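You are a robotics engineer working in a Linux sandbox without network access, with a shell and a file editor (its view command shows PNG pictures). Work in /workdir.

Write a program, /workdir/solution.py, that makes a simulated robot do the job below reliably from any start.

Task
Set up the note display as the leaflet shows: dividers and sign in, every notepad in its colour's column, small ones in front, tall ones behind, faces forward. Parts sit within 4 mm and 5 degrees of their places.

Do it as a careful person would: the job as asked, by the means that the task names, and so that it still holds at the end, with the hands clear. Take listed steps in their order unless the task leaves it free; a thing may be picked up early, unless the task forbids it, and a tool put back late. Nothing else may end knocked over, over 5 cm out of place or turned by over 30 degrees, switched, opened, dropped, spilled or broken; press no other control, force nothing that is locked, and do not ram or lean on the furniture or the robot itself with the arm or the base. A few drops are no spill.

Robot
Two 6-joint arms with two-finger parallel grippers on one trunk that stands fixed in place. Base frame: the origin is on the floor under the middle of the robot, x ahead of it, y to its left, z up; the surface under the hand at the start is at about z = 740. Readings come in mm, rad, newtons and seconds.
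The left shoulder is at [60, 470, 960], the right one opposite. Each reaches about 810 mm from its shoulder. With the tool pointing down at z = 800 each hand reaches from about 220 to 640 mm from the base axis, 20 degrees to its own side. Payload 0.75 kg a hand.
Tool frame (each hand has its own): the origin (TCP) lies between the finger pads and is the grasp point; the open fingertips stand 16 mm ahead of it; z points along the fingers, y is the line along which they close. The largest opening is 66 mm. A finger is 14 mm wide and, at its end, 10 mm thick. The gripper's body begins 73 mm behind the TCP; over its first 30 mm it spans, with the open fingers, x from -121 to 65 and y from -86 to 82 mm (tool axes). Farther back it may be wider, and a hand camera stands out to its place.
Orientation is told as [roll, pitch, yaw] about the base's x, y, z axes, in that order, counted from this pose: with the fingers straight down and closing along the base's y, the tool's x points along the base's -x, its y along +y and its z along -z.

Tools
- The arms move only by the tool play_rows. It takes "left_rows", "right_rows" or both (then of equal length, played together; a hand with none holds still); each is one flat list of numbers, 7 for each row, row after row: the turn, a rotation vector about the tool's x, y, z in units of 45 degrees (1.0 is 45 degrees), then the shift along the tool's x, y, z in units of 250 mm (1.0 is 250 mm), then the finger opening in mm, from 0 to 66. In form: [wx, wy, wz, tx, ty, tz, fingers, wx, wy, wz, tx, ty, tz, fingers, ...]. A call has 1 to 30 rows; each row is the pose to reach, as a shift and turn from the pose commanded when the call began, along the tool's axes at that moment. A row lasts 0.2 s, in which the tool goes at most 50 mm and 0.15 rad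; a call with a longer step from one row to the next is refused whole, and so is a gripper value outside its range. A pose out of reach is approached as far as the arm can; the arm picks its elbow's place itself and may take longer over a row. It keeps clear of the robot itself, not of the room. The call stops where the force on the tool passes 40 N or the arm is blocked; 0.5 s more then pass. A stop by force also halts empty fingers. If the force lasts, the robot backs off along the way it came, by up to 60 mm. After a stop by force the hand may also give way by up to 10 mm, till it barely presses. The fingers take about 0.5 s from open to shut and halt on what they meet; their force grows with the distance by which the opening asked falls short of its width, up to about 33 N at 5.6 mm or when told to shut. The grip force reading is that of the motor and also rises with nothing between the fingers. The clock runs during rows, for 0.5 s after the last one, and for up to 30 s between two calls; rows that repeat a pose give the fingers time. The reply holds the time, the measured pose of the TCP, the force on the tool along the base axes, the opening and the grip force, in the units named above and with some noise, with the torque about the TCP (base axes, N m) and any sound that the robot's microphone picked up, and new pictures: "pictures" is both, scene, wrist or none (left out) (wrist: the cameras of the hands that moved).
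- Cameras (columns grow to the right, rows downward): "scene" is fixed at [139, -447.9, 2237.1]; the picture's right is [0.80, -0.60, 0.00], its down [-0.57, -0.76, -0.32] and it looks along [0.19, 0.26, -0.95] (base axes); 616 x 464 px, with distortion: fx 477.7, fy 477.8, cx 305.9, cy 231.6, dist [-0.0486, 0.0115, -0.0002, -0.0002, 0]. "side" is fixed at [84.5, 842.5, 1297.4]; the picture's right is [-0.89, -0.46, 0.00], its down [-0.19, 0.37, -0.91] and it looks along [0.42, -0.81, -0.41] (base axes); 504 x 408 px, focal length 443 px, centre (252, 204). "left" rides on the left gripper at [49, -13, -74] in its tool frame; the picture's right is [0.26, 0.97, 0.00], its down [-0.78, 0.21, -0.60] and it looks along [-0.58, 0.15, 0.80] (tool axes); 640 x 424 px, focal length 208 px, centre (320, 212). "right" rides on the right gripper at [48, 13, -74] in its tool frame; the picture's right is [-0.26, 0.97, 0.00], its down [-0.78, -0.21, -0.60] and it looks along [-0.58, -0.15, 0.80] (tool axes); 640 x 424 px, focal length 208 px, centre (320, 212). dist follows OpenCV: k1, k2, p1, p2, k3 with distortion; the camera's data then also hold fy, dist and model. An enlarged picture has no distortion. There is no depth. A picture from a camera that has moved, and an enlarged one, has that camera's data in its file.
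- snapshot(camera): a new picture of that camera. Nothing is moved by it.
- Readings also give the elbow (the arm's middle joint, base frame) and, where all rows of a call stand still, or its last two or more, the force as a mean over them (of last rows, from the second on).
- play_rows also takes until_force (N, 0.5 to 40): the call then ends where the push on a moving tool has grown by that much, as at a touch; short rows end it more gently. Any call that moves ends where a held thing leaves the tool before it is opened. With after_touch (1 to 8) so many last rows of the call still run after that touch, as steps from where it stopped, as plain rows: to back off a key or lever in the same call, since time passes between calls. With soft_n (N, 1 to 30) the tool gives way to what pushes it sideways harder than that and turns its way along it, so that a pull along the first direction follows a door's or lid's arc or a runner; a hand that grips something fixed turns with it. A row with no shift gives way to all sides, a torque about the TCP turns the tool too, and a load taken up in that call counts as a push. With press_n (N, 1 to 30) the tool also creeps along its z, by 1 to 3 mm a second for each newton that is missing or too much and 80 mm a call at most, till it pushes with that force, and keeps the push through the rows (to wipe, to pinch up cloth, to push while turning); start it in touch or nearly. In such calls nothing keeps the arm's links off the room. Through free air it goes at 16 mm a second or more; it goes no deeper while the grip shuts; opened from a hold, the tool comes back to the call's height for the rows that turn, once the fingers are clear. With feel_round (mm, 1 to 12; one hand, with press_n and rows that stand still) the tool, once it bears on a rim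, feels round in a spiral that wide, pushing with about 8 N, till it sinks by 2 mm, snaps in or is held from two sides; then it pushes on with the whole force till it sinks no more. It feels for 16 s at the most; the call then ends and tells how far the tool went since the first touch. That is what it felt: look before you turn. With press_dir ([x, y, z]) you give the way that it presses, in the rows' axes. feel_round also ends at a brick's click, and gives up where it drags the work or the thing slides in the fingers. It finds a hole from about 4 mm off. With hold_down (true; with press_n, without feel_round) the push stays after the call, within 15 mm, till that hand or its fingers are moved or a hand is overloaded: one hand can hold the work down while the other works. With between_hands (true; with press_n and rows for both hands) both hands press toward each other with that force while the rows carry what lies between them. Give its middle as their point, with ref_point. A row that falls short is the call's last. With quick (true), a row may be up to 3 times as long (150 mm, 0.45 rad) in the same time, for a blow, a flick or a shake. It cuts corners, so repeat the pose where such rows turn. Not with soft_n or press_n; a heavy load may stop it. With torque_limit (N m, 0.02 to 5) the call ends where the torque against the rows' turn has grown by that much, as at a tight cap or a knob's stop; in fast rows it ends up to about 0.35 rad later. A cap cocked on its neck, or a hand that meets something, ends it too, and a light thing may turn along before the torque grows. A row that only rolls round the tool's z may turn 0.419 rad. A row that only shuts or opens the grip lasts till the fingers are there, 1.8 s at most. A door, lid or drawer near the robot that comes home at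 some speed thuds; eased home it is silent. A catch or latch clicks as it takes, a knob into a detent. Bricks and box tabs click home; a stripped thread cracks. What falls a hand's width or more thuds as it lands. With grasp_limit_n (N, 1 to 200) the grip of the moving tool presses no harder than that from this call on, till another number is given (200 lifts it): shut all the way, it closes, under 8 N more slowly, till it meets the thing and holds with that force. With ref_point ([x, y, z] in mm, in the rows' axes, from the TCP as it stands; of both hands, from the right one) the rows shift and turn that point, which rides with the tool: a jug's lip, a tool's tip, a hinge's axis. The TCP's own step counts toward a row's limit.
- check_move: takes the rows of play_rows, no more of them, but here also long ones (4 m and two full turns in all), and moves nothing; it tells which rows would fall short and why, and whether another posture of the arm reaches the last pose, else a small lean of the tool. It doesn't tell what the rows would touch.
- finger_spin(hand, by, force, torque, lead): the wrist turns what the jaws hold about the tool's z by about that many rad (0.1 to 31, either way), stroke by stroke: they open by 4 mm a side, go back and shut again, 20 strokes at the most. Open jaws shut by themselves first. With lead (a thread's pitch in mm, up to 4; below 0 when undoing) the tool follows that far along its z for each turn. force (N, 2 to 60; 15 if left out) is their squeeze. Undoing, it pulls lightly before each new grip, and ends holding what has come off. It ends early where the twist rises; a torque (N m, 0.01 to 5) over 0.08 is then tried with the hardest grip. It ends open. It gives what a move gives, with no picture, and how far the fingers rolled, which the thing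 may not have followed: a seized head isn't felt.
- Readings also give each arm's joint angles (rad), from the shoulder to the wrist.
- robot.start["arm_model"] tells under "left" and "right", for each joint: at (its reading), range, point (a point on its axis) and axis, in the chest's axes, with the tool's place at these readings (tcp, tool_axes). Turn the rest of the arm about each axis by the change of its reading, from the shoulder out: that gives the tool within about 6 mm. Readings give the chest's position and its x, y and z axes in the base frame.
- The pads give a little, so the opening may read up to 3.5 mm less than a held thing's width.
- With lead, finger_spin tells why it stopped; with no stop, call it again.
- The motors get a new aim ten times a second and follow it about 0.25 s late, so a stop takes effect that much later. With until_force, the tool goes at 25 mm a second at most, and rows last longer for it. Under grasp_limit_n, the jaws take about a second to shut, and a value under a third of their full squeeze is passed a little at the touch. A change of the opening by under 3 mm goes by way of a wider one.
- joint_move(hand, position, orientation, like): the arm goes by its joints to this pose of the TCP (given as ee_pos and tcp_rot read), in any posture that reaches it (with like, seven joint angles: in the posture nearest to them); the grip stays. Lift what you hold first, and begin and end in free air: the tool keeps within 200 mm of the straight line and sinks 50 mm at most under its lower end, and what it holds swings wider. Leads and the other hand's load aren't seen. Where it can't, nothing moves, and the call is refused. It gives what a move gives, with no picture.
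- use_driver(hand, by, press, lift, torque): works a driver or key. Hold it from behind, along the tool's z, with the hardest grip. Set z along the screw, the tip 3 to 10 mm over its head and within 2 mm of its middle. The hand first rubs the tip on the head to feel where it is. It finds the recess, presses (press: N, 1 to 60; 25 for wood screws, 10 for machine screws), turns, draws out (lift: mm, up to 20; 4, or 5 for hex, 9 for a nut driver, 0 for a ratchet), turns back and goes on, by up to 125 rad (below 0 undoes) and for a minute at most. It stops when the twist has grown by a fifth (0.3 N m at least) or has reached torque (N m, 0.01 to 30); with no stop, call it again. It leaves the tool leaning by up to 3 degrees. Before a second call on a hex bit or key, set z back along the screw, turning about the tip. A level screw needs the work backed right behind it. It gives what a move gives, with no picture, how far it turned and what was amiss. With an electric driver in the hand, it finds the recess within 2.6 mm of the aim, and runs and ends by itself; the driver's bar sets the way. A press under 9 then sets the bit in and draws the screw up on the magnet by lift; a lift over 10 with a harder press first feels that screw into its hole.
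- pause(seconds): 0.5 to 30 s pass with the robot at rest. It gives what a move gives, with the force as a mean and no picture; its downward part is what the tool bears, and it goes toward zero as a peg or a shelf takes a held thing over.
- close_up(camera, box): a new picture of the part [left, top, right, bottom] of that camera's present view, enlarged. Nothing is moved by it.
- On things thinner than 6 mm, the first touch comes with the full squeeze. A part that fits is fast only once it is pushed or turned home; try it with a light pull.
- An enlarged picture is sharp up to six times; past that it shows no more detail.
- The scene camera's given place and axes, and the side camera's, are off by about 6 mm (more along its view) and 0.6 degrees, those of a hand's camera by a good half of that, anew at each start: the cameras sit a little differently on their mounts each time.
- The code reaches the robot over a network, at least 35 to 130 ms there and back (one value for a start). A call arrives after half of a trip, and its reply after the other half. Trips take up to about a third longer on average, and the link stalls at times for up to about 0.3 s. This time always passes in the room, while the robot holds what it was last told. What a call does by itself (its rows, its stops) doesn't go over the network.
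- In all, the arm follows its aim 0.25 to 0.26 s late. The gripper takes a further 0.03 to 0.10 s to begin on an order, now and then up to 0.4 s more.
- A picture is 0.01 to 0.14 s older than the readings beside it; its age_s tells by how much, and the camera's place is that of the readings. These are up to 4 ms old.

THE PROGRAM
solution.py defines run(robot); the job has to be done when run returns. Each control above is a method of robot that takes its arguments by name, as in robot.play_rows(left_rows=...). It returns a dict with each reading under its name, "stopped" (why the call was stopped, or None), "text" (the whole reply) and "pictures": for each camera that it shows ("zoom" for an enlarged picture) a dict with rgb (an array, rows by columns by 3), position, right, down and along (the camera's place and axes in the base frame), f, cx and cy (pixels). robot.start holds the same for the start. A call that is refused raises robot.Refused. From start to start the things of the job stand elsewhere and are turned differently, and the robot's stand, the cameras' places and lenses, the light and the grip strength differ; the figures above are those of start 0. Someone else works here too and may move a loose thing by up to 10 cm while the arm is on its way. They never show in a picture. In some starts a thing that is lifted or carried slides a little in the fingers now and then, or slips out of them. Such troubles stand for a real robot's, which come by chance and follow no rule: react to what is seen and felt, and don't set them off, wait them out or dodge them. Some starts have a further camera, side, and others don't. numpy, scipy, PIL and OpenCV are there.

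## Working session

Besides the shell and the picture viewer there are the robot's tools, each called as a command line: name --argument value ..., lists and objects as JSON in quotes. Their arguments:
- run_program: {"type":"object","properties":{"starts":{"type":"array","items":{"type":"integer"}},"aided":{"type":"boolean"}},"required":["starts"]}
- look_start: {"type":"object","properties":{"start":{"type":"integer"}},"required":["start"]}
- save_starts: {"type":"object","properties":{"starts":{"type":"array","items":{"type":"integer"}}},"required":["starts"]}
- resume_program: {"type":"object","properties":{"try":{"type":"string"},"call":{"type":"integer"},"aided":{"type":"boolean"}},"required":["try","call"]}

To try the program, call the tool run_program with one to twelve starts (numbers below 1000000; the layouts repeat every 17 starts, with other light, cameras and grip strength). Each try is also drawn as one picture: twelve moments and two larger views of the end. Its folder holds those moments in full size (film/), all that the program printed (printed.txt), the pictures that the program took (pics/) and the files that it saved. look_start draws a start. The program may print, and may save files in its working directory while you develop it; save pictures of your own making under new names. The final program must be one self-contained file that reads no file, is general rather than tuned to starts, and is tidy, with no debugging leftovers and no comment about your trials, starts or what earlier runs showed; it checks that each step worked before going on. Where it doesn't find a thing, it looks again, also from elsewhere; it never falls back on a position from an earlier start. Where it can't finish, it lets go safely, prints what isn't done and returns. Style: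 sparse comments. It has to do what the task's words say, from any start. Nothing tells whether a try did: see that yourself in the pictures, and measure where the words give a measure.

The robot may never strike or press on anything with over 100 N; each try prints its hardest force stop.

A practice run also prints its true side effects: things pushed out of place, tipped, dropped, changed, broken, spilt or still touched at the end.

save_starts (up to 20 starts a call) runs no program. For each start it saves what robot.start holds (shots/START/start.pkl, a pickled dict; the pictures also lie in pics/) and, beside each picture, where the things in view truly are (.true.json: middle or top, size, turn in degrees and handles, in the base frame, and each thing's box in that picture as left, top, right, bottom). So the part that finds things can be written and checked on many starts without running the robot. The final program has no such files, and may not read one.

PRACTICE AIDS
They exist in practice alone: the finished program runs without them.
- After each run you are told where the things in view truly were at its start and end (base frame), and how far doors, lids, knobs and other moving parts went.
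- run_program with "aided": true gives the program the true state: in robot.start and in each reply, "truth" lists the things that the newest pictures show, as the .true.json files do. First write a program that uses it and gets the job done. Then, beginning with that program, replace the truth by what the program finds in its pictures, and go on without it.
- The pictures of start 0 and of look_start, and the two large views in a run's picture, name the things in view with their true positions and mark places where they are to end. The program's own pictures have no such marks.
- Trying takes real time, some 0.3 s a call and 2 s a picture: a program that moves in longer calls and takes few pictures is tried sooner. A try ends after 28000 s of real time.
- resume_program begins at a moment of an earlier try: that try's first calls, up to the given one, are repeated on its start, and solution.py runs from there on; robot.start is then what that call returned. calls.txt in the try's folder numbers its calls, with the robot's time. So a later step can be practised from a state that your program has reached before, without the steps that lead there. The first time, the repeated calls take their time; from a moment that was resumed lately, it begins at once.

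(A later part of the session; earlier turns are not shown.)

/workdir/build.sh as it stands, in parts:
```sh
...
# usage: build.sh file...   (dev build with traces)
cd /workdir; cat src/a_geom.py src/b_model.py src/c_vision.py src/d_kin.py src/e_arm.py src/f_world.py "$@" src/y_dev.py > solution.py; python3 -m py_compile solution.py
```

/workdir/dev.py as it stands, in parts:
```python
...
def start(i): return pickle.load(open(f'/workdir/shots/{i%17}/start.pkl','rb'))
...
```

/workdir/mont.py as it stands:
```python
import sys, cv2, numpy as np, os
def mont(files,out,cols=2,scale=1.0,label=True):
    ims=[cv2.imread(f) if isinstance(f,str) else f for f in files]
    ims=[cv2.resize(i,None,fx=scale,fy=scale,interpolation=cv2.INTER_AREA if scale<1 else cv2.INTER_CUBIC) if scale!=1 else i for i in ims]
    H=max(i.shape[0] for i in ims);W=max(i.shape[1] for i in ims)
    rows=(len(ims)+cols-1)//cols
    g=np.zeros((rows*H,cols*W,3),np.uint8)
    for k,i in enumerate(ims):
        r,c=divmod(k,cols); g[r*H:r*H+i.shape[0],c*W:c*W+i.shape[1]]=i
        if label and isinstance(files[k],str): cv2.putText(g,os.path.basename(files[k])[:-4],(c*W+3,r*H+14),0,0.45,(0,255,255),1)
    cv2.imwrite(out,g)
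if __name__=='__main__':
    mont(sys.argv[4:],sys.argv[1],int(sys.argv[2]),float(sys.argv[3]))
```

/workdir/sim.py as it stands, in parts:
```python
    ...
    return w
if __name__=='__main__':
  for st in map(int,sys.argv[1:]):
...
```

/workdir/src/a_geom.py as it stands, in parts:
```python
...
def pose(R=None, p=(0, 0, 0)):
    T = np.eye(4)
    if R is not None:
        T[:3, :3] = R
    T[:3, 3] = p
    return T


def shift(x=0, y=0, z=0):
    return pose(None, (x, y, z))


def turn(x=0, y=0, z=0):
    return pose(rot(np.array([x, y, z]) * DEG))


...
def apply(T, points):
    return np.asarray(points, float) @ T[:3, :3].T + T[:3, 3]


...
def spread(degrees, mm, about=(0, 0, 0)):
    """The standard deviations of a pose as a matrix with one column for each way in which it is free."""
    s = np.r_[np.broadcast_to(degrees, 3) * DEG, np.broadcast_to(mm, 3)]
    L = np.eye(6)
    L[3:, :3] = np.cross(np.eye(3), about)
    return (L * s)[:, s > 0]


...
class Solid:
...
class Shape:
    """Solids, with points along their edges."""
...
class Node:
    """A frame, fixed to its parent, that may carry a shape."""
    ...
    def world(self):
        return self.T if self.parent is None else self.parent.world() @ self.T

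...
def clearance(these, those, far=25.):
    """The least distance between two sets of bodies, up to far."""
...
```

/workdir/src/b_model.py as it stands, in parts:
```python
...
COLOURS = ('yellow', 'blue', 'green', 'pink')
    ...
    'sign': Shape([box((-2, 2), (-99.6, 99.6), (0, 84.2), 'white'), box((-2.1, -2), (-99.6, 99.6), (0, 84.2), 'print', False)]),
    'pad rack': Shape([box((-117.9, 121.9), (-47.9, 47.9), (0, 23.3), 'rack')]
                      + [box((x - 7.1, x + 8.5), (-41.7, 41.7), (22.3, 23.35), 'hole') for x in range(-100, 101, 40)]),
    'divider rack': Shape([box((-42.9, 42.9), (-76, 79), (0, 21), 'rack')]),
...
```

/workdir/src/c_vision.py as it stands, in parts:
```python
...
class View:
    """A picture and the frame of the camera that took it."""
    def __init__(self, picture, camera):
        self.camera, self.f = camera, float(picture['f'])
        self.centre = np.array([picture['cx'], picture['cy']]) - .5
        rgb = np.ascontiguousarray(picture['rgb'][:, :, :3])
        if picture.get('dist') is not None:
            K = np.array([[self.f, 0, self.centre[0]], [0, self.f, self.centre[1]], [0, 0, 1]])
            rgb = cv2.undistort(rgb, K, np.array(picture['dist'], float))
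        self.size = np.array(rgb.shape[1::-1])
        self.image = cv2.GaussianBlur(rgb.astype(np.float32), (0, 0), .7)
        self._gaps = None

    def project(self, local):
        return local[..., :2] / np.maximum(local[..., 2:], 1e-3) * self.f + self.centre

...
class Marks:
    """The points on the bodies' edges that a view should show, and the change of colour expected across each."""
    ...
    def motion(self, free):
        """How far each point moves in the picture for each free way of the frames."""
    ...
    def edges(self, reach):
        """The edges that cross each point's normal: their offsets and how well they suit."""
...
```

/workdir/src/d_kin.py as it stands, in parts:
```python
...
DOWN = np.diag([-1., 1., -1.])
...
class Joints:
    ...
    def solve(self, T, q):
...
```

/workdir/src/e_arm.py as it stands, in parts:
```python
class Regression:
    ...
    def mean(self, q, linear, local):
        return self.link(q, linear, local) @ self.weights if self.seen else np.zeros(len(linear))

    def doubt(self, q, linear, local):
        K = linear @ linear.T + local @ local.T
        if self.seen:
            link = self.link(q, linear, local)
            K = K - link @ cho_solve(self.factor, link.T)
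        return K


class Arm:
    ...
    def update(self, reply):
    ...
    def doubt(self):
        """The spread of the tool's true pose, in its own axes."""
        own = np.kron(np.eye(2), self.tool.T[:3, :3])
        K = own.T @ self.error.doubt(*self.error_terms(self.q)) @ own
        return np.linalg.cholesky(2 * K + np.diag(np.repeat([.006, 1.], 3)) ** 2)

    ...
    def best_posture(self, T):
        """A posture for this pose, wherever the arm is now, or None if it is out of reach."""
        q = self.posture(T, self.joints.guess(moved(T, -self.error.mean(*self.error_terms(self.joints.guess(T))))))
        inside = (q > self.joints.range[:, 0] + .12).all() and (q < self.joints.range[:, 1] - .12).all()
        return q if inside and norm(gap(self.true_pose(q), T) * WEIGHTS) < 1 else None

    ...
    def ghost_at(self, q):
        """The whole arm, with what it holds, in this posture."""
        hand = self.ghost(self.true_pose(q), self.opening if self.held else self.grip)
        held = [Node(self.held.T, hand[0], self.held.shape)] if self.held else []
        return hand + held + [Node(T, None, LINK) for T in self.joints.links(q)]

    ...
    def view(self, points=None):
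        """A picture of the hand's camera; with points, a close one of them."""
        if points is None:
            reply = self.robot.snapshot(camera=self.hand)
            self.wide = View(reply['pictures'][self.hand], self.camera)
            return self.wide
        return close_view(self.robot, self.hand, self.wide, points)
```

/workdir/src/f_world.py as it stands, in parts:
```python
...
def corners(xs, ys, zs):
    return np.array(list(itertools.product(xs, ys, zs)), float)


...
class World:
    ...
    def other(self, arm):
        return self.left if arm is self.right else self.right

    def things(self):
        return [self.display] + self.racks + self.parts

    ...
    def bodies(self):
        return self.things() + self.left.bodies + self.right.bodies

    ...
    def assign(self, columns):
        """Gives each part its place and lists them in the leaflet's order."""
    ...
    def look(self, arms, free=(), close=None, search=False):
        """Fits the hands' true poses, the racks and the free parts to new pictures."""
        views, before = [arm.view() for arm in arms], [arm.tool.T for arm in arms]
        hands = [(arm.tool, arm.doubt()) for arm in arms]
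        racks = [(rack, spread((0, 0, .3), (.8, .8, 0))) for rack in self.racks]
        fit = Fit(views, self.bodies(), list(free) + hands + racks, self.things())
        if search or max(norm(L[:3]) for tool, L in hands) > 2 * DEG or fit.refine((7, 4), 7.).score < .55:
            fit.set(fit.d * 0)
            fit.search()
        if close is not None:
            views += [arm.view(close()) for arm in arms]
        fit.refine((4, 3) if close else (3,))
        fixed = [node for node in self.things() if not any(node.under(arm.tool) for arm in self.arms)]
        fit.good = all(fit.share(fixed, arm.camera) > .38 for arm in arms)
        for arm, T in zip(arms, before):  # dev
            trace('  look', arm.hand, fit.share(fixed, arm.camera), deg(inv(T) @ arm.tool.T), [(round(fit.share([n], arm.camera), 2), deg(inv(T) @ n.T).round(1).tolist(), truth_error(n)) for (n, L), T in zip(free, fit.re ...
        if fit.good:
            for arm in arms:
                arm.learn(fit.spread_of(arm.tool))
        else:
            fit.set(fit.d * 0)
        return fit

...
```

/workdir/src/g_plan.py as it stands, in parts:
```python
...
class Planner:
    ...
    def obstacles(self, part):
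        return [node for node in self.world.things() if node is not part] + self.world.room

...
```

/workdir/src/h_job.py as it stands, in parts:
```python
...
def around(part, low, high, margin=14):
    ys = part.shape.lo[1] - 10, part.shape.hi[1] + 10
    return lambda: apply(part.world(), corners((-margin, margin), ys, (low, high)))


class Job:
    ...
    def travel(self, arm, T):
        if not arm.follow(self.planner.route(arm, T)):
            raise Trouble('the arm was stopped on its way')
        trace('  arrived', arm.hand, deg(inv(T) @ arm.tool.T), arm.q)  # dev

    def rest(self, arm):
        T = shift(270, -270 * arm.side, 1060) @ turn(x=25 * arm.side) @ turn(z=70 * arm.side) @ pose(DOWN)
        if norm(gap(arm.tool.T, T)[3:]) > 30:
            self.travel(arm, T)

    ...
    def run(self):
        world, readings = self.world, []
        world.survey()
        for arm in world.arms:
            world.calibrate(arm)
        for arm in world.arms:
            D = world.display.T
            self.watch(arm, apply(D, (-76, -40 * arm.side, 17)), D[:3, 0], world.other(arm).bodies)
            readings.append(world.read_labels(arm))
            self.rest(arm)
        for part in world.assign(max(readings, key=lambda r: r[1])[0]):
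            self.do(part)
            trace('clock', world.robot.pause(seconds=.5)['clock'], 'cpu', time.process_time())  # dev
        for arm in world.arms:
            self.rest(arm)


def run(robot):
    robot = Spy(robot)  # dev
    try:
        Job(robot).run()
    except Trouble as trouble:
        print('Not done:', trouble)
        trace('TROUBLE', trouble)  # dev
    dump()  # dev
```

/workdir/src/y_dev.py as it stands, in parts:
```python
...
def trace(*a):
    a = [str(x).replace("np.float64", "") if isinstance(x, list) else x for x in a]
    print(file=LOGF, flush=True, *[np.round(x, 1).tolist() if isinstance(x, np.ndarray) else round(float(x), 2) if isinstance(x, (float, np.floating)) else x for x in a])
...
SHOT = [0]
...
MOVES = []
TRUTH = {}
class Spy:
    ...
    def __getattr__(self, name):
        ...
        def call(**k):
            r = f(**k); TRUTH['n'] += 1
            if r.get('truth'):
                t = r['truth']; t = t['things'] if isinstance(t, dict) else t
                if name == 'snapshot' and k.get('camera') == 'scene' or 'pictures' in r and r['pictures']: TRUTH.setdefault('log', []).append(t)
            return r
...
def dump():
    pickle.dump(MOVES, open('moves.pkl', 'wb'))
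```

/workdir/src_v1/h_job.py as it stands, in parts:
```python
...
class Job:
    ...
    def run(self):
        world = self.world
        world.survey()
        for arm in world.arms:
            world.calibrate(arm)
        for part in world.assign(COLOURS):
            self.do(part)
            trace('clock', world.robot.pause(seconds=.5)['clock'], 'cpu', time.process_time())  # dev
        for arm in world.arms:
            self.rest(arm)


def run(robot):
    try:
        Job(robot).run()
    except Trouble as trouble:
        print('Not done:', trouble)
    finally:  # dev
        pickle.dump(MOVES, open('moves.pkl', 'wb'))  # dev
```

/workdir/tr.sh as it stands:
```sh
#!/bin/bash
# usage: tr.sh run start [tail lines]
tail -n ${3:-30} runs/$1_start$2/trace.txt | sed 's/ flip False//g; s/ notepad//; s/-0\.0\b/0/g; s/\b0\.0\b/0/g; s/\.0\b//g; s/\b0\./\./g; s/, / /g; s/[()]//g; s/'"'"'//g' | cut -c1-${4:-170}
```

```bash
cd /workdir
grep -A22 "PLAN yellow square" runs/012_start2/trace.txt > /tmp/a; grep "look\|INH" /tmp/a | sed 's/, / /g' | cut -c1-150
ls runs/012_start2/pics/*.png | wc -l; python3 - <<'E'
import glob,cv2,numpy as np,json
fs=sorted(glob.glob('/workdir/runs/012_start2/pics/*_zoom.png'))
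print(len(fs), fs[-60:-40])
E
```

```text
  look left 0.58 [0.1 0.5 0.1 -0.4 -0.2 -0.1] [((0.59) [0.1 0.0 -0.3 0.6 -0.2 0.1] 'T[1.6 -0.4 0.4]')] 129
  look left 0.63 [-0.2 -0.3 0.0 -0.3 -0.2 -0.4] [((0.46) [0.1 0.3 0.3 0.4 0.1 1.1] 'T[-2.3 1.4 0.3]')] 130
  look left 0.64 [0.1 -0.1 -0.1 -1.1 0.9 0.9] [((0.82) [-2.6 -4.3 1.2 6.4 3.8 6.1] 'T[0.5 5.9 4.4]')] 131
INHAND [-2.4 -4.3 1.2 6.4 6.5 7.2]
  look right 0.77 [-0.2 -0.1 0.0 -1.8 0.5 -0.7] [] 132
  look left 0.75 [0.1 0.1 -0.0 2.3 -0.7 0.6] [((0.77) [1.7 0.5 -0.7 0.2 -5.6 -4.8] 'T[0.6 -0.1 1.0]')] 133
  look right 0.76 [-0.1 0.0 0.0 -0.4 0.8 0.5] [((0.56) [1.7 0.5 -0.7 0.2 -5.6 -4.8] 'T[0.6 -0.1 1.0]')] 134
  look left 0.75 [-0.0 -0.2 0.3 -2.5 0.4 -2.0] [((0.77) [1.0 -0.0 0.0 0.0 0.9 -0.6] 'T[0.6 0.1 0.2]')] 135
  look right 0.76 [-0.1 0.2 -0.2 1.3 0.1 0.1] [((0.73) [1.0 -0.0 0.0 0.0 0.9 -0.6] 'T[0.6 0.1 0.2]')] 136
353
171 ['/workdir/runs/012_start2/pics/475_zoom.png', '/workdir/runs/012_start2/pics/483_zoom.png', '/workdir/runs/012_start2/pics/484_zoom.png', '/workdir/runs/012_start2/pics/489_zoom.png', '/workdir/runs/012_start2/pics/490_zoom.png', '/workdir/runs/012_start2/pics/497_zoom.png', '/workdir/runs/012_start2/pics/498_zoom.png', '/workdir/runs/012_start2/pics/506_zoom.png', '/workdir/runs/012_start2/pics/507_zoom.png', '/workdir/runs/012_start2/pics/513_zoom.png', '/workdir/runs/012_start2/pics/514_zoom.png', '/workdir/runs/012_start2/pics/519_zoom.png', '/workdir/runs/012_start2/pics/528_zoom.png', '/workdir/runs/012_start2/pics/530_zoom.png', '/workdir/runs/012_start2/pics/537_zoom.png', '/workdir/runs/012_start2/pics/538_zoom.png', '/workdir/runs/012_start2/pics/544_zoom.png', '/workdir/runs/012_start2/pics/545_zoom.png', '/workdir/runs/012_start2/pics/550_zoom.png', '/workdir/runs/012_start2/pics/551_zoom.png']
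```

```bash
cd /workdir; python3 - <<'E'
import glob,cv2,numpy as np,json
from mont import mont
fs=sorted(glob.glob('/workdir/runs/012_start2/pics/*_zoom.png'))
ims=[]
for f in fs[-60:-42]:
    pass
def ld(n):
    im=cv2.imread(f'/workdir/runs/012_start2/pics/{n}_zoom.png'); return (255*(im/255)**.7).astype(np.uint8)
mont([cv2.resize(ld(n),None,fx=.3,fy=.3) for n in (475,483,484,489,490,497,498,506,507,513,514,519,528,530,537,538)],'v/m.png',4)
E
```

```text
(no output)
```

View /workdir/v/m.png

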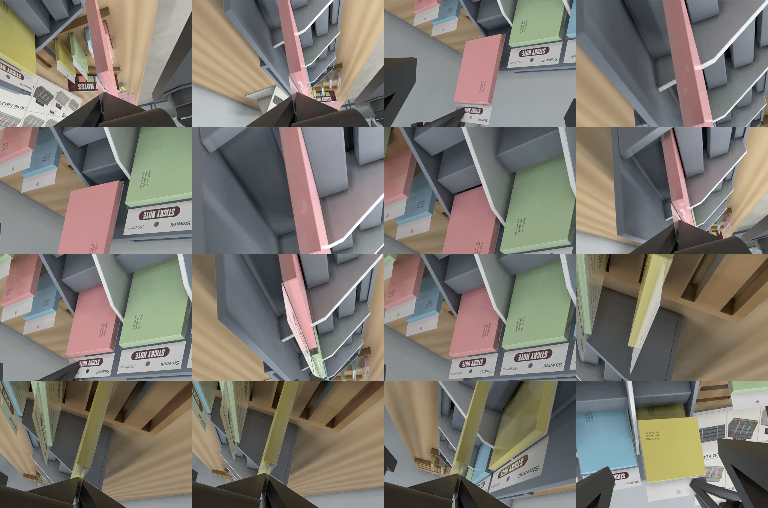

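```bash
cd /workdir; python3 - <<'E'
import glob,cv2,numpy as np,json
from mont import mont
fs=sorted(glob.glob('/workdir/runs/012_start2/pics/*_zoom.png'))
i=fs.index('/workdir/runs/012_start2/pics/551_zoom.png')
print([f[-12:-9] for f in fs[i:i+14]])
def ld(f):
    im=cv2.imread(f); return (255*(im/255)**.7).astype(np.uint8)
a=ld('/workdir/runs/012_start2/pics/519_zoom.png')
b=ld(fs[i+9]) 
mont([a,b],'v/m.png',2)
E
```

```text
['551', '555', '556', '563', '564', '574', '575', '580', '581', '587', '595', '601', '602', '606']
```

View /workdir/v/m.png

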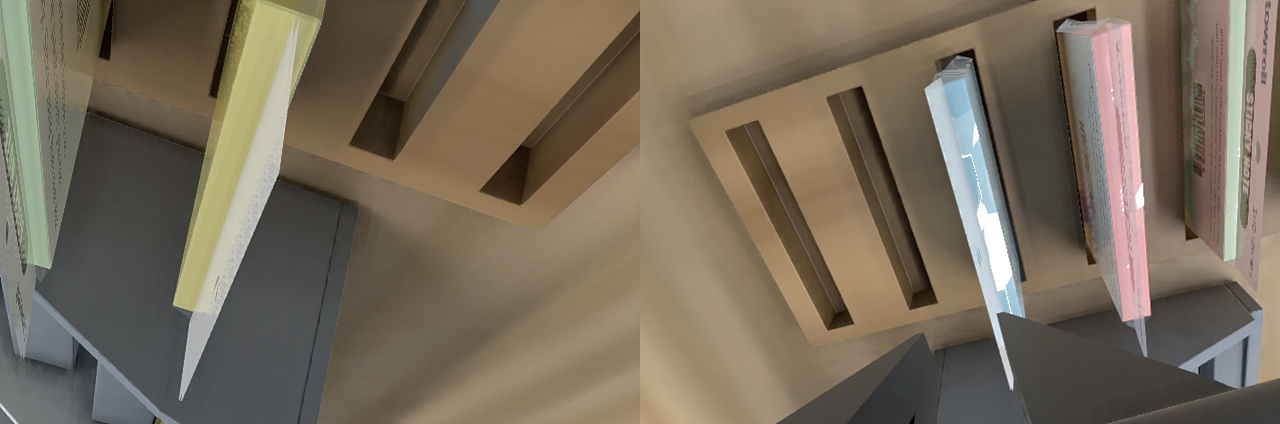

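```bash
cd /workdir; cat dev.py | cut -c1-220; cat src/b_model_param.py | cut -c1-200
```

```text
import sys; sys.path.insert(0,"/workdir")
import json,pickle,glob,os,sys,time
for f in ('a_geom','b_model_param','c_vision'): exec(open(f'/workdir/src/{f}.py').read())
from mont import mont
def load(path):
    c=json.load(open(path[:-4]+'.json')); c['rgb']=cv2.imread(path)[:,:,::-1]; return c
def campose(c):
    R=np.array([c['right'],c['down'],c['along']]).T; u,_,v=np.linalg.svd(R); return pose(u@v,c['position'])
def draw(view,bodies,sc=2,only=None,gamma=.7,spacing=4):
    im=(255*(np.clip(view.image[:,:,::-1],0,255)/255)**gamma).astype(np.uint8); im=cv2.resize(im,None,fx=sc,fy=sc,interpolation=cv2.INTER_CUBIC)
    m=Marks(view,bodies,spacing,only)
    if len(m.px):
        o,w=m.edges(3); ok=((np.abs(o)<1.2)&(w>.1)).any(1)
        for p,k in zip(m.px,ok): cv2.circle(im,tuple(int(v) for v in np.round(((p+.5)*sc-.5)*16)),14,(0,255,0) if k else (0,0,255),-1,cv2.LINE_AA,4)
    return im
def truth(start):
    th={}
    for f in glob.glob(f'/workdir/shots/{start%17}/pics/*.true.json'):
        for t in json.load(open(f))['things']: th[(t['name'],tuple(t['centre']))]=t
    th=list(th.values()); pads=[t for t in th if 'pad' in t['name']]; out={}
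    for n,sel in(('L',[t for t in pads if t['centre'][1]>-100]),('R',[t for t in pads if t['centre'][1]<-100])):
        p=np.array(sorted(t['centre'] for t in sel)); d=p[-1]-p[0]; out[n]=shift(*p.mean(0)[:2],740)@turn(z=np.degrees(np.arctan2(d[1],d[0])))
    dv=[t for t in th if 'div' in t['name']]; out['V']=shift(*np.mean([t['centre'] for t in dv],0)[:2],740)@turn(z=dv[0]['yaw'])
    s=[t for t in th if 'sign' in t['name']][0]; out['S']=shift(*s['centre'][:2],740)@turn(z=s['yaw']+90)
    return out
def world(S,tr,D):
    B={}; B['D']=Node(D,None,S['display'])
    for n,cols in(('L','pink blue green yellow blue pink'),('R','yellow green pink blue green yellow')):
        B[n]=Node(tr[n],None,S['rack'])
        for i,c in enumerate(cols.split()):
            B[n+str(i)]=Node(shift(-100+40*i,0,6),B[n],S[('small','square','tall')[i//2]]); B[n+str(i)].colour=c
    B['V']=Node(tr['V'],None,S['drack'])
    for i in range(3): B['V%d'%i]=Node(shift(-30+30*i,0,6),B['V'],S['divider'])
    B['S']=Node(tr['S'],None,S['srack']); B['S0']=Node(shift(0,0,6),B['S'],S['sign'])
    return B
R0=np.diag([-1.,1,-1])
def toolpose(r,h): return pose(Rotation.from_euler('xyz',r[h+'_tcp_rot']).as_matrix()@R0,r[h+'_ee_pos'])
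def start(i): return pickle.load(open(f'/workdir/shots/{i%17}/start.pkl','rb'))
def hand(S,T,M,op):
    tool=Node(T); cam=Node(M.copy(),tool); fs=[Node(shift(0,k*op/2,0),tool,S['finger%d'%k]) for k in(-1,1)]
    return tool,cam,fs
def ba(G,groups,keys,reaches,sig=3.):
    # groups: list of (views[(view,bodies)], free)
    G=dict(G); g0=np.array([G[k] for k in keys],float); g=g0.copy()
    fits=[Fit([],[],free) for vs,free in groups]
    Sd=[lite({**G,k:G[k]+1}) for k in keys]; S00=lite(G)
    for reach in reaches:
        S=shapes(G)
        dS={}
        for n,s in S.items():
            off=np.cumsum([0]+[len(q.points) for q in s.solids])[s.owner]; i,j,t=s.source.T; i=i.astype(int)+off; j=j.astype(int)+off
            P=np.vstack([q.points for q in s.solids]); dP=np.stack([d[n]-S00[n] for d in Sd],1)
            dS[n]=(dP,i,j,t); s.name=n
        data=[]
        for (vs,free),f in zip(groups,fits):
            JJ=[];oo=[];ww=[];nn=[]
            for v,bodies in vs:
                for b in bodies: b.shape=S[b.shape.name]
                m=Marks(v,bodies,5.)
                if not len(m.px): continue
                Jp=np.einsum('nki,ni->nk',m.motion(free),m.normal); C=v.camera.world(); d=np.zeros((len(m.px),len(keys),3))
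                for b in set(m.body):
                    s=m.body==b; dP,i,j,t=dS[bodies[b].shape.name]; k=m.index[s]
                    d[s]=(dP[i[k]]*(1-t[k])[:,None,None]+dP[j[k]]*t[k][:,None,None])@bodies[b].world()[:3,:3].T@C[:3,:3]
                Jg=np.einsum('nki,ni->nk',(v.f*d[...,:2]-(m.px-v.centre)[:,None]*d[...,2:])/m.depth[:,None,None],m.normal)
                o,w=m.edges(reach); JJ.append(np.c_[Jg*sig,Jp]);oo.append(o);ww.append(w);nn.append(np.hypot(.6,.15*v.f/m.depth))
            data.append([np.concatenate(a) for a in(JJ,oo,ww,nn)])
        K=len(keys); cuts=np.cumsum([K]+[len(f.d) for f in fits]); x0=np.r_[(g-g0)/sig,np.concatenate([f.d for f in fits])]; st=np.zeros(len(x0))
        for wide in np.r_[np.linspace(reach*.45,0,7),0,0]:
            H=np.eye(len(x0)); b=-x0-st; sc=[]
            for (J,o,w,n),a,e in zip(data,cuts,cuts[1:]):
                ix=np.r_[0:K,a:e]; miss=o-(J@st[ix])[:,None]; s=np.hypot(n,wide); like=w*np.exp(-.5*(miss/s[:,None])**2); like/=like.sum(1,keepdims=True)+.12
                ww=1/(2.5*s)**2; H[np.ix_(ix,ix)]+=J.T@(J*(ww*like.sum(1))[:,None]); b[ix]+=J.T@(ww*(like*miss).sum(1)); sc.append(like.sum(1).mean())
            st+=np.linalg.solve(H,b)
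        g=g+st[:K]*sig; G.update(zip(keys,g.tolist()))
        for f,a,e in zip(fits,cuts,cuts[1:]): f.set(f.d+st[a:e])
        print('reach',reach,np.round(sc,3),flush=True)
    sd=np.sqrt(np.diag(np.linalg.inv(H)))[:K]*sig
    print(' '.join(f'{k}={G[k]:.1f}'+('?' if s>.5 else '') for k,s in zip(keys,sd)))
    S=shapes(G)
    for n,s in S.items(): s.name=n
    for vs,free in groups:
        for v,bodies in vs:
            for b in bodies: b.shape=S[b.shape.name]
    return G
def named(G):
    S=shapes(G)
    for n,s in S.items(): s.name=n
    return S
exec(open('/workdir/src/d_kin.py').read()); np.set_printoptions(suppress=True,linewidth=200)

def lite(G):
    ns=dict(np=np,itertools=itertools,Solid=lambda p,*a:np.array(p,float),box=lambda x,y,z,*a:np.array(list(itertools.product(x,y,z)),float),Shape=lambda s:np.vstack(s))
    exec(open('/workdir/src/b_model_param.py').read(),ns); return ns['shapes'](G)
G=pickle.load(open('/workdir/G.pkl','rb'))
def runpics(run):
    """pairs each logged call that returned wrist pictures with its files"""
    L=pickle.load(open(run+'/log.pkl','rb')); files=sorted(glob.glob(run+'/pics/*.png')); files=[f for f in files if not os.path.basename(f).startswith('000')]
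    out=[]
    for e in L:
        if e['name'] in('snapshot','close_up') or e['args'].get('pictures')=='wrist': out.append((e,files.pop(0)))
    return out
TABLE = 740.
G=dict(P=88,S=6.2,T=6,xf=-75.5,a0=-56,b1=-42.7,a1=-16.4,b2=-3,a2=23.6,b3=37,xb=68,hf=32,h0=26,h1=47,h2=68,h3=92,f1=8,f2=28,f3=48,hb=172,s0=38,s1=93,s2=106,xk=18,hw=107,sw=101,hx=12,sx=6.5,hh=170,hl=14
 pw=38,px0=-5,px1=3.5,pz0=1,pz_s=51,pz_q=76,pz_t=102,hw2=39.5,hx0=3.6,hx1=4.4,hz_s=52,hz_q=77,hz_t=103,ht_s=75,ht_q=100,ht_t=132,
 rl=120,rw=50,rh=24,rsx=6.5,rsy=41,dt=2.5,dl=68.5,d0=50,d1=105,d2=118,dk=19,dg=-68.5,drl=78,drw=45,drh=24,st=2,sl=100,sh=85,srl=110,srw=18,srh=24,
 fx0=-5,fx1=5,fy0=0,fy1=1.5,fz=16,gx0=-24,gx1=19,gy0=4.6,gy1=25)
def shapes(G):
    g=type('G',(),G); W=2*g.P-g.S/2; O=W+g.T; xi=g.xf+g.T; S={}
    s=[box((g.xf,xi),(-O,O),(0,g.hf),'case'),box((g.xb,g.xb+g.T),(-O,O),(0,g.hb),'case'),box((xi,g.xb),(-W,W),(0,g.f1),'floor')]
    for k in(-1,1):
        s.append(Solid([(x,k*y,z) for x,z in((xi,0),(xi,g.s0),(g.xk,g.s1),(g.xb,g.s2),(g.xb,0)) for y in(W,O)],'case'))
        s.append(box((g.xb+g.T,g.xb+g.T+g.sx),(k*g.sw,k*g.hw),(g.hl,g.hh),'case'))
    s.append(box((g.xb+g.T+g.sx,g.xb+g.T+g.hx),(-g.hw,g.hw),(g.hl,g.hh),'case'))
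    for c in range(4):
        y=(W-c*g.P,W-c*g.P-g.P+g.S)
        for x,h in(((xi,g.a0),g.h0),((g.b1,g.a1),g.h1),((g.b2,g.a2),g.h2),((g.b3,g.xb),g.h3)): s.append(box(x,y,(g.f1,h),'case'))
        for x,h in(((g.a1,g.b2),g.f2),((g.a2,g.b3),g.f3)): s.append(box(x,y,(g.f1,h),'floor'))
    s.append(box((g.xf-.3,g.xf),(-W,W),(5,g.hf-3),'label',False))
    S['display']=Shape(s)
    for n,k in(('small','s'),('square','q'),('tall','t')):
        S[n]=Shape([box((G['px0'+k],G['px1'+k]),(-g.pw,g.pw),(g.pz0,G['pz_'+k]),'paper'),box((G['hx'+k]-.2,G['hx'+k]+.2),(-G['hw'+k],G['hw'+k]),(G['hz_'+k],G['ht_'+k]),'white')])
    S['rack']=Shape([box((-g.rl,g.rl2),(-g.rw,g.rw),(0,g.rh),'rack')]+[box((x+g.rs0,x+g.rs1),(-g.rsy,g.rsy),(g.rh-1,g.rh+.05),'hole') for x in range(-100,101,40)])
    S['divider']=Shape([Solid([(x,y,z) for x in(-g.dt,g.dt) for y,z in((g.dg,0),(g.dg,g.d0),(g.dk,g.d1),(g.dl,g.d2),(g.dl,0))],'white')])
    S['drack']=Shape([box((-g.drw,g.drw),(-g.drl,g.drl2),(0,g.drh),'rack')])
    S['sign']=Shape([box((-g.st,g.st),(-g.sl,g.sl),(0,g.sh),'white'),box((-g.st-.1,-g.st),(-g.sl,g.sl),(0,g.sh),'print',False)])
    S['srack']=Shape([box((-g.srw,g.srw2),(-g.srl,g.srl),(0,g.srh),'rack')])
    for k in(-1,1):
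        S['finger%d'%k]=Shape([Solid([(x,k*y,g.fz) for x in(g.fx0,g.fx1) for y in(g.fy0,g.fy1)]+[(x,k*y,-36) for x in(g.gx0,g.gx1) for y in(g.gy0,g.gy1)],'finger'),
          Solid([(x,k*y,z) for z,xs,ys in((-34,(-25,20),(3.5,26)),(-45,(-31,27),(4,29)),(-74,(-31,28),(6,29))) for x in xs for y in ys],'mask',False)])
    return S
```

```bash
cd /workdir; python3 - <<'E'
def sub(f,a,b,n=1):
    s=open(f).read(); assert s.count(a)>=1,(f,a); open(f,'w').write(s.replace(a,b) if n==0 else s.replace(a,b,n))
sub('src/c_vision.py',"        self._gaps = None\n\n","        self._gaps = None\n        self.n = TRUTH.get('pics', 0) - 1  # dev\n\n")
sub('src/y_dev.py',"r = f(**k); TRUTH['n'] += 1\n","r = f(**k); TRUTH['n'] += 1\n            if name in ('snapshot', 'close_up'): TRUTH['pics'] = TRUTH.get('pics', 0) + 1\n")
sub('src/y_dev.py',"    pickle.dump(MOVES, open('moves.pkl', 'wb'))\n","""    pickle.dump(MOVES, open('moves.pkl', 'wb')); pickle.dump(STATES, open('states.pkl', 'wb'))
STATES = []
def all_nodes(w):
    return [w.scene] + w.things() + [p.goal for p in w.parts] + [n for a in w.arms for n in a.bodies + [a.camera]]
def state_of(w):
    N = all_nodes(w)
    return [None if n is None else (n.T.copy(), None if n.parent is None else N.index(n.parent), n.colour) for n in N]
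def remember(w, views, before, free=()):
    N = all_nodes(w)
    STATES.append(dict(shot=SHOT[0], call=TRUTH.get('n'), views=[(v.n, N.index(v.camera)) for v in views], before=before, after=state_of(w),
                       free=[(N.index(n), L) for n, L in free], truth=TRUTH.get('log', [])[-len(views):], held=[a.held and N.index(a.held) for a in w.arms]))
""")
f='src/f_world.py'
sub(f,"        hands = [(arm.tool, arm.doubt()) for arm in arms]\n","        hands = [(arm.tool, arm.doubt()) for arm in arms]\n        state = state_of(self)  # dev\n")
sub(f,"        if fit.good:\n","        remember(self, views, state, fit.free)  # dev\n        if fit.good:\n")
sub('src/b_model.py',"x - 7.1, x + 8.5","x - 4.6, x + 8.5")
s=open('src/h_job.py').read()
a=s.index("        for part in world.assign(max"); b=s.index("def run(robot)")
s=s[:a]+'''        world.assign(COLOURS)
        for arm, rack in zip(world.arms, world.racks):
            self.rest(world.other(arm))
            arm.grip = 66.
            pads = [p for p in world.parts if p.rack is rack][::-1]
            for k, (tilt, up, dx, lean) in enumerate(((0, 28, 0, 0), (35, 30, 12, 0), (60, 52, -8, 0), (20, 45, 0, -22))):
                for i, pad in enumerate(pads if k % 2 == 0 else pads[::-1]):
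                    if k == 3 and i % 2: continue
                    z = max(pad.shape.hi[2] + up, 132 + up - 10 if pad.kind == 'square' else 100 + up - 10) if k < 3 else 165
                    T = pad.world() @ shift(dx - 13 - 30 * (k == 3), 0, z) @ turn(y=lean) @ turn(x=tilt * arm.side) @ turn(z=arm.side * 90) @ pose(DOWN) @ shift(z=-16)
                    q = arm.best_posture(T)
                    if q is None or clearance(arm.ghost_at(q), self.planner.obstacles(None)) < 9:
                        trace('skip', k, pad)
                        continue
                    self.travel(arm, T)
                    trace('VIEW', k, pad)
                    world.look([arm], [], around(pad, 15, pad.shape.hi[2], 20))
            for heading in (-50, 20):
                T = rack.T @ shift(0, 0, 70) @ turn(z=-heading * arm.side) @ turn(y=45) @ shift(-230) @ turn(y=14 - 90) @ pose(DOWN) @ shift(-48, 0, 74)
                q = arm.best_posture(T)
                if q is not None and clearance(arm.ghost_at(q), self.planner.obstacles(None)) > 12:
                    self.travel(arm, T)
                    for xs in ((-120, -40), (-40, 40), (40, 120)):
                        world.look([arm], [], lambda: apply(rack.T, corners(xs, (-48, 48), (0, 90 + xs[1] / 3))))
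            self.rest(arm)


'''+s[b:]
open('src/t_scan.py','w').write(s)
E
./build.sh src/g_plan.py src/t_scan.py
```

```text
(no output)
```

run_program --starts '[1,3]'

```text
start 1: the program ran to its end; ended at 219 s after 182 calls; force stops 0; side effects: none; picture: runs/017_start1/film.png
truly, at the start (base frame, mm): small bagged notepad middle [313.0, 113.0, 784.0], turned -90.0 degrees; small bagged notepad middle [353.0, 113.0, 784.0], turned -90.0 degrees; square bagged notepad middle [393.0, 112.0, 796.0], turned -90.0 degrees; square bagged notepad middle [433.0, 112.0, 796.0], turned -90.0 degrees; tall bagged notepad middle [473.0, 112.0, 812.0], turned -90.0 degrees; tall bagged notepad middle [513.0, 112.0, 812.0], turned -90.0 degrees; small bagged notepad middle [357.0, -400.0, 784.0], turned -86.0 degrees; small bagged notepad middle [397.0, -397.0, 784.0], turned -86.0 degrees; square bagged notepad middle [437.0, -394.0, 796.0], turned -86.0 degrees; square bagged notepad middle [477.0, -391.0, 796.0], turned -86.0 degrees; tall bagged notepad middle [517.0, -388.0, 812.0], turned -86.0 degrees; tall bagged notepad middle [557.0, -385.0, 812.0], turned -86.0 degrees; display divider middle [414.0, -493.0, 805.0], turned -94.0 degrees; display divider middle [412.0, -523.0, 805.0], turned -94.0 degrees; display divider middle [409.0, -553.0, 805.0], turned -94.0 degrees; header sign middle [445.0, 240.0, 788.0], turned -3.0 degrees
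truly, at the end (base frame, mm): small bagged notepad middle [313.0, 113.0, 784.0], turned -90.0 degrees; small bagged notepad middle [353.0, 113.0, 784.0], turned -90.0 degrees; square bagged notepad middle [393.0, 112.0, 796.0], turned -90.0 degrees; square bagged notepad middle [433.0, 112.0, 796.0], turned -90.0 degrees; tall bagged notepad middle [473.0, 112.0, 812.0], turned -90.0 degrees; tall bagged notepad middle [513.0, 112.0, 812.0], turned -90.0 degrees; small bagged notepad middle [357.0, -400.0, 784.0], turned -86.0 degrees; small bagged notepad middle [397.0, -397.0, 784.0], turned -86.0 degrees; square bagged notepad middle [437.0, -394.0, 796.0], turned -86.0 degrees; square bagged notepad middle [477.0, -391.0, 796.0], turned -86.0 degrees; tall bagged notepad middle [517.0, -388.0, 812.0], turned -86.0 degrees; tall bagged notepad middle [557.0, -385.0, 812.0], turned -86.0 degrees; display divider middle [414.0, -493.0, 805.0], turned -94.0 degrees; display divider middle [412.0, -523.0, 805.0], turned -94.0 degrees; display divider middle [409.0, -553.0, 805.0], turned -94.0 degrees; header sign middle [445.0, 240.0, 788.0], turned -3.0 degrees

start 3: the program ran to its end; ended at 215 s after 178 calls; force stops 0; side effects: none; picture: runs/017_start3/film.png
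truly, at the start (base frame, mm): small bagged notepad middle [396.0, 186.0, 784.0], turned -96.0 degrees; small bagged notepad middle [436.0, 181.0, 784.0], turned -96.0 degrees; square bagged notepad middle [475.0, 177.0, 796.0], turned -96.0 degrees; square bagged notepad middle [515.0, 172.0, 796.0], turned -96.0 degrees; tall bagged notepad middle [555.0, 168.0, 812.0], turned -96.0 degrees; tall bagged notepad middle [595.0, 163.0, 812.0], turned -96.0 degrees; small bagged notepad middle [379.0, -353.0, 784.0], turned -90.0 degrees; small bagged notepad middle [419.0, -353.0, 784.0], turned -90.0 degrees; square bagged notepad middle [459.0, -353.0, 796.0], turned -90.0 degrees; square bagged notepad middle [499.0, -352.0, 796.0], turned -90.0 degrees; tall bagged notepad middle [539.0, -352.0, 812.0], turned -90.0 degrees; tall bagged notepad middle [579.0, -352.0, 812.0], turned -90.0 degrees; display divider middle [581.0, -489.0, 805.0], turned -125.0 degrees; display divider middle [564.0, -514.0, 805.0], turned -125.0 degrees; display divider middle [546.0, -538.0, 805.0], turned -125.0 degrees; header sign middle [490.0, 284.0, 788.0], turned -3.0 degrees
truly, at the end (base frame, mm): small bagged notepad middle [396.0, 186.0, 784.0], turned -96.0 degrees; small bagged notepad middle [436.0, 181.0, 784.0], turned -96.0 degrees; square bagged notepad middle [475.0, 177.0, 796.0], turned -96.0 degrees; square bagged notepad middle [515.0, 172.0, 796.0], turned -96.0 degrees; tall bagged notepad middle [555.0, 168.0, 812.0], turned -96.0 degrees; tall bagged notepad middle [595.0, 163.0, 812.0], turned -96.0 degrees; small bagged notepad middle [379.0, -353.0, 784.0], turned -90.0 degrees; small bagged notepad middle [419.0, -353.0, 784.0], turned -90.0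 degrees; square bagged notepad middle [459.0, -353.0, 796.0], turned -90.0 degrees; square bagged notepad middle [499.0, -352.0, 796.0], turned -90.0 degrees; tall bagged notepad middle [539.0, -352.0, 812.0], turned -90.0 degrees; tall bagged notepad middle [579.0, -352.0, 812.0], turned -90.0 degrees; display divider middle [581.0, -489.0, 805.0], turned -125.0 degrees; display divider middle [564.0, -514.0, 805.0], turned -125.0 degrees; display divider middle [546.0, -538.0, 805.0], turned -125.0 degrees; header sign middle [490.0, 284.0, 788.0], turned -3.0 degrees
```

```bash
cd /workdir; cat > rp.py <<'E'
"""offline replay of logged looks"""
import sys; sys.path.insert(0,'/workdir')
import json,glob,re
for f in ('a_geom','b_model','c_vision','d_kin','e_arm','f_world','g_plan','h_job','y_dev'): exec(open(f'/workdir/src/{f}.py').read())
from mont import mont
def load(path):
    c=json.load(open(path[:-4]+'.json')); c['rgb']=cv2.imread(path)[:,:,::-1]; return c
class Run:
    def __init__(s,run,st):
        s.dir=f'/workdir/runs/{run}_start{st}'; s.st=st
        s.states=pickle.load(open(s.dir+'/states.pkl','rb'))
        s.files=sorted((f for f in glob.glob(s.dir+'/pics/*.png') if not os.path.basename(f).startswith('000')),key=lambda f:int(os.path.basename(f).split('_')[0]))
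    def index(s,shot): return next(i for i,x in enumerate(s.states) if x['shot']>=shot)
    def get(s,i,which='after'):
        class R: start=pickle.load(open(f'/workdir/shots/{s.st%17}/start.pkl','rb'))
        w=World(R); x=s.states[i]; st=x[which]
        for p in w.parts: p.goal=Node(np.eye(4))
        N=all_nodes(w)
        for n,e in zip(N,st):
            if e is not None: n.T,n.parent,n.colour=e[0].copy(),None if e[1] is None else N[e[1]],e[2]
        for a,h in zip(w.arms,x['held']): a.held=N[h] if h else None
        views=[View(load(s.files[k]),N[c]) for k,c in x['views']]
        return w,views,[(N[k],L) for k,L in x['free']]
def draw(view,bodies,sc=1,only=None,gamma=.7,spacing=4):
    im=(255*(np.clip(view.image[:,:,::-1],0,255)/255)**gamma).astype(np.uint8); im=cv2.resize(im,None,fx=sc,fy=sc,interpolation=cv2.INTER_CUBIC)
    m=Marks(view,bodies,spacing,only)
    if len(m.px):
        o,w=m.edges(3); ok=((np.abs(o)<1.2)&(w>.1)).any(1)
        for p,k in zip(m.px,ok): cv2.circle(im,tuple(int(v) for v in np.round(((p+.5)*sc-.5)*16)),13,(0,255,0) if k else (0,0,255),-1,cv2.LINE_AA,4)
    return im
E
grep "VIEW\|skip\|look" runs/017_start1/trace.txt | awk '{ if ($1=="look") print $3, $NF; else printf "%s %s %s | ", $1,$2,$4}' | tr '\n' ';' | cut -c1-1500
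python3 - <<'E'
exec(open('/workdir/rp.py').read())
r=Run('017',1); ims=[]
for i in (4,6,11,12):
    w,v,f=r.get(i); ims.append(draw(v[-1],w.bodies(),1,w.things(),spacing=7))
mont(ims,'/workdir/v/m.png',2)
E
```

```text
0.75 5;0.8 7;VIEW 0 tall | 0.66 9;VIEW 0 tall | 0.66 10;VIEW 0 square | 0.63 11;VIEW 0 square | 0.63 12;VIEW 0 small | 0.64 13;VIEW 0 small | 0.67 14;VIEW 1 small | 0.65 15;VIEW 1 small | 0.66 16;VIEW 1 square | 0.67 17;VIEW 1 square | 0.7 18;VIEW 1 tall | 0.72 19;VIEW 1 tall | 0.72 20;VIEW 2 tall | 0.73 21;VIEW 2 tall | 0.68 22;VIEW 2 square | 0.76 23;VIEW 2 square | 0.73 24;VIEW 2 small | 0.7 25;VIEW 2 small | 0.71 26;VIEW 3 small | 0.72 27;VIEW 3 square | 0.72 28;VIEW 3 tall | 0.69 29;0.68 30;0.71 31;0.75 32;0.69 33;0.71 34;0.74 35;VIEW 0 tall | 0.7 36;VIEW 0 tall | 0.71 37;VIEW 0 square | 0.7 38;VIEW 0 square | 0.69 39;VIEW 0 small | 0.71 40;VIEW 0 small | 0.71 41;VIEW 1 small | 0.57 42;VIEW 1 small | 0.72 43;VIEW 1 square | 0.74 44;VIEW 1 square | 0.74 45;VIEW 1 tall | 0.77 46;VIEW 1 tall | 0.76 47;VIEW 2 tall | 0.77 48;VIEW 2 tall | 0.79 49;VIEW 2 square | 0.75 50;VIEW 2 square | 0.8 51;VIEW 2 small | 0.71 52;VIEW 2 small | 0.76 53;VIEW 3 small | 0.75 54;VIEW 3 square | 0.78 55;VIEW 3 tall | 0.75 56;0.71 57;0.75 58;0.78 59;0.75 60;0.76 61;0.78 62;
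```

View /workdir/v/m.png

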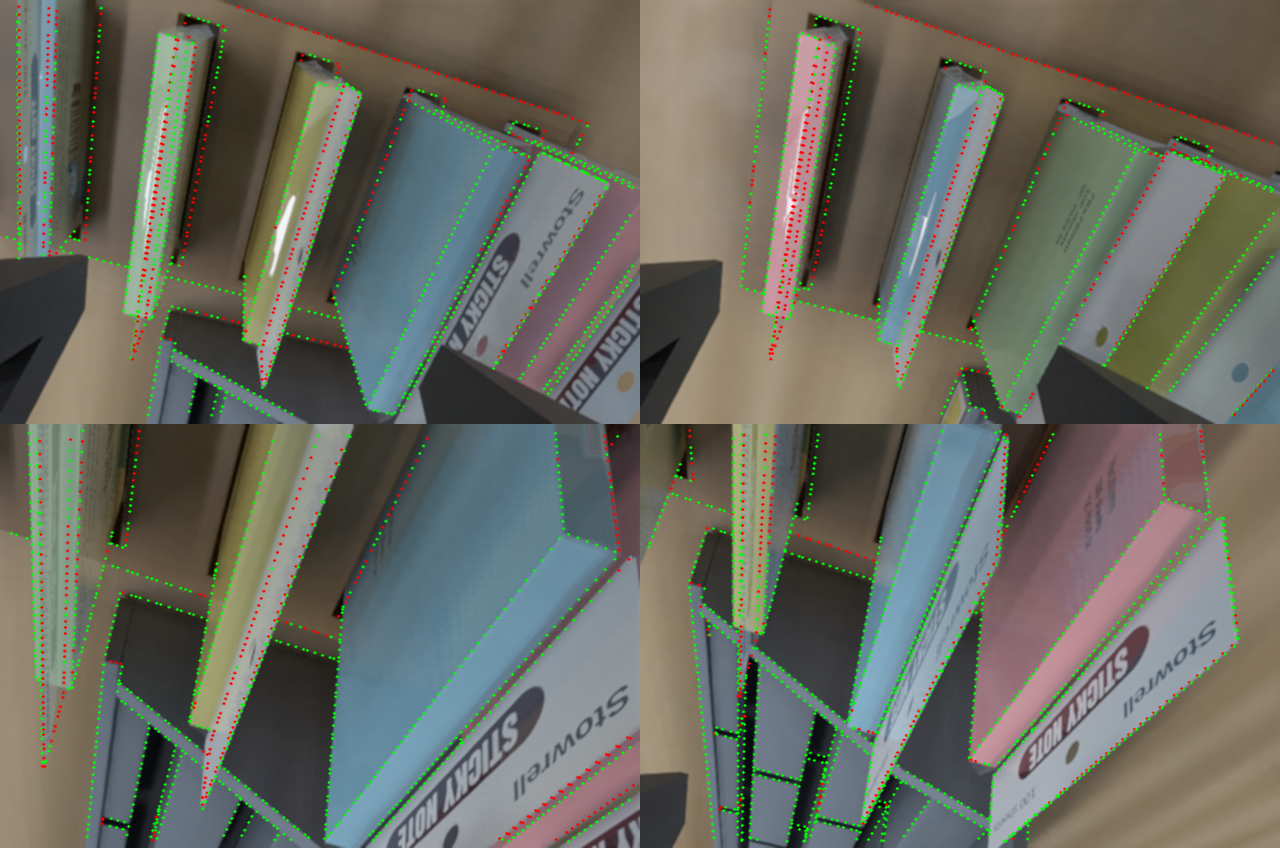

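```bash
cd /workdir; cat > ba2.py <<'E'
exec(open('/workdir/rp.py').read())
G=dict(r0=-117.9,r1=121.9,rw=47.9,rh=23.3,s0=-4.6,s1=8.5,sy=41.7)
for k,(b,t,x0,x1) in dict(t=(101.5,132.3,4.9,4.9),q=(76.6,100.7,1.5,3.5),s=(51.8,75.7,1.5,3.0)).items():
    G.update({k+'x0':-4.7,k+'x1':4.4,k+'w':38,k+'z':b,k+'hz':b+2,k+'ht':t,k+'hx0':x0,k+'hx1':x1,k+'hw0':39.7,k+'hw1':39.7})
def solids(G,Solid=Solid,box=box):
    g=type('G',(),G); S={}
    S['pad rack']=[box((g.r0,g.r1),(-g.rw,g.rw),(0,g.rh),'rack')]+[box((x+g.s0,x+g.s1),(-g.sy,g.sy),(g.rh-1,g.rh+.05),'hole') for x in range(-100,101,40)]
    for n,k in(('small','s'),('square','q'),('tall','t')):
        p=lambda a:G[k+a]
        S[n]=[box((p('x0'),p('x1')),(-p('w'),p('w')),(1,p('z')),'paper'),
              Solid([(x+d,s*w,z) for x,w,z in((p('hx0'),p('hw0'),p('hz')),(p('hx1'),p('hw1'),p('ht'))) for d in(-.2,.2) for s in(-1,1)],'white')]
    return S
def lite(G): return {n:np.vstack(s) for n,s in solids(G,lambda p,*a:np.array(p,float),lambda x,y,z,*a:np.array(list(itertools.product(x,y,z)),float)).items()}
def ba(G,groups,keys,reaches,sig=2.):
    G=dict(G); g0=np.array([G[k] for k in keys],float); g=g0.copy()
    fits=[Fit([],[],free) for w,vs,free in groups]
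    Sd=[lite({**G,k:G[k]+1}) for k in keys]; S00=lite(G)
    for reach in reaches:
        S={n:Shape(s) for n,s in solids(G).items()}; dS={}
        for n,s in S.items():
            off=np.cumsum([0]+[len(q.points) for q in s.solids])[s.owner]; i,j,t=s.source.T
            dS[id(s)]=(np.stack([d[n]-S00[n] for d in Sd],1),i.astype(int)+off,j.astype(int)+off,t)
        data=[]
        for (w,vs,free),f in zip(groups,fits):
            for p in w.parts[:12]: p.shape=S[p.kind]
            for r in w.racks[:2]: r.shape=S['pad rack']
            JJ=[];oo=[];ww=[];nn=[]; bodies=w.bodies()
            for v in vs:
                m=Marks(v,bodies,5.,w.things())
                if not len(m.px): continue
                Jp=np.einsum('nki,ni->nk',m.motion(free),m.normal); C=v.camera.world(); d=np.zeros((len(m.px),len(keys),3))
                for b in set(m.body):
                    if id(bodies[b].shape) not in dS: continue
                    s=m.body==b; dP,i,j,t=dS[id(bodies[b].shape)]; k=m.index[s]
                    d[s]=(dP[i[k]]*(1-t[k])[:,None,None]+dP[j[k]]*t[k][:,None,None])@bodies[b].world()[:3,:3].T@C[:3,:3]
                Jg=np.einsum('nki,ni->nk',(v.f*d[...,:2]-(m.px-v.centre)[:,None]*d[...,2:])/m.depth[:,None,None],m.normal)
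                o,wt=m.edges(reach); JJ.append(np.c_[Jg*sig,Jp]);oo.append(o);ww.append(wt);nn.append(np.hypot(.6,.15*v.f/m.depth))
            data.append([np.concatenate(a) for a in(JJ,oo,ww,nn)])
        K=len(keys); cuts=np.cumsum([K]+[len(f.d) for f in fits]); x0=np.r_[(g-g0)/sig,np.concatenate([f.d for f in fits])]; st=np.zeros(len(x0))
        for wide in np.r_[np.linspace(reach*.45,0,7),0,0]:
            H=np.eye(len(x0)); b=-x0-st; sc=[]
            for (J,o,w,n),a,e in zip(data,cuts,cuts[1:]):
                ix=np.r_[0:K,a:e]; miss=o-(J@st[ix])[:,None]; s=np.hypot(n,wide); like=w*np.exp(-.5*(miss/s[:,None])**2); like/=like.sum(1,keepdims=True)+.12
                ww=1/(2.5*s)**2; H[np.ix_(ix,ix)]+=J.T@(J*(ww*like.sum(1))[:,None]); b[ix]+=J.T@(ww*(like*miss).sum(1)); sc.append(like.sum(1).mean())
            st+=np.linalg.solve(H,b)
        g=g+st[:K]*sig; G.update(zip(keys,g.tolist()))
        for f,a,e in zip(fits,cuts,cuts[1:]): f.set(f.d+st[a:e])
        print('reach',reach,np.mean(sc).round(3),np.min(sc).round(2),flush=True)
    print(' '.join(f'{k}={G[k]:.1f}' for k in keys))
    return G
if __name__=='__main__':
    groups=[]
    for st in (1,3):
        r=Run('017',st)
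        for i in range(2,len(r.states)):
            w,v,f=r.get(i); tool=v[0].camera.parent
            groups.append((w,v,[(tool,spread(1,3.)),(w.display,spread((0,0,.5),(3,3,0)))]))
    G=ba(G,groups,list(G),(9,7,5,4,3,3))
    pickle.dump(G,open('/workdir/G2.pkl','wb'))
    S={n:Shape(s) for n,s in solids(G).items()}; ims=[]
    for i in (2,4,9,10):
        w,v,f=groups[i]; ims.append(draw(v[-1],w.bodies(),1,w.things(),spacing=7))
    mont(ims,'/workdir/v/m.png',2)
E
time python3 ba2.py
```

```text
reach 9 0.732 0.62
reach 7 0.74 0.63
reach 5 0.746 0.62
reach 4 0.749 0.63
reach 3 0.751 0.62
reach 3 0.751 0.63
r0=-118.1 r1=122.0 rw=47.9 rh=23.3 s0=-7.2 s1=6.7 sy=41.6 tx0=-4.7 tx1=4.5 tw=37.9 tz=101.6 thz=103.8 tht=132.1 thx0=4.9 thx1=5.0 thw0=39.7 thw1=39.7 qx0=-4.8 qx1=4.3 qw=38.0 qz=76.7 qhz=79.0 qht=100.2 qhx0=0.8 qhx1=2.4 qhw0=39.7 qhw1=39.7 sx0=-4.8 sx1=4.2 sw=38.0 sz=51.7 shz=54.1 sht=75.3 shx0=0.8 shx1=2.3 shw0=39.7 shw1=39.7
real	4m2.855s
user	6m26.123s
sys	0m8.860s
```

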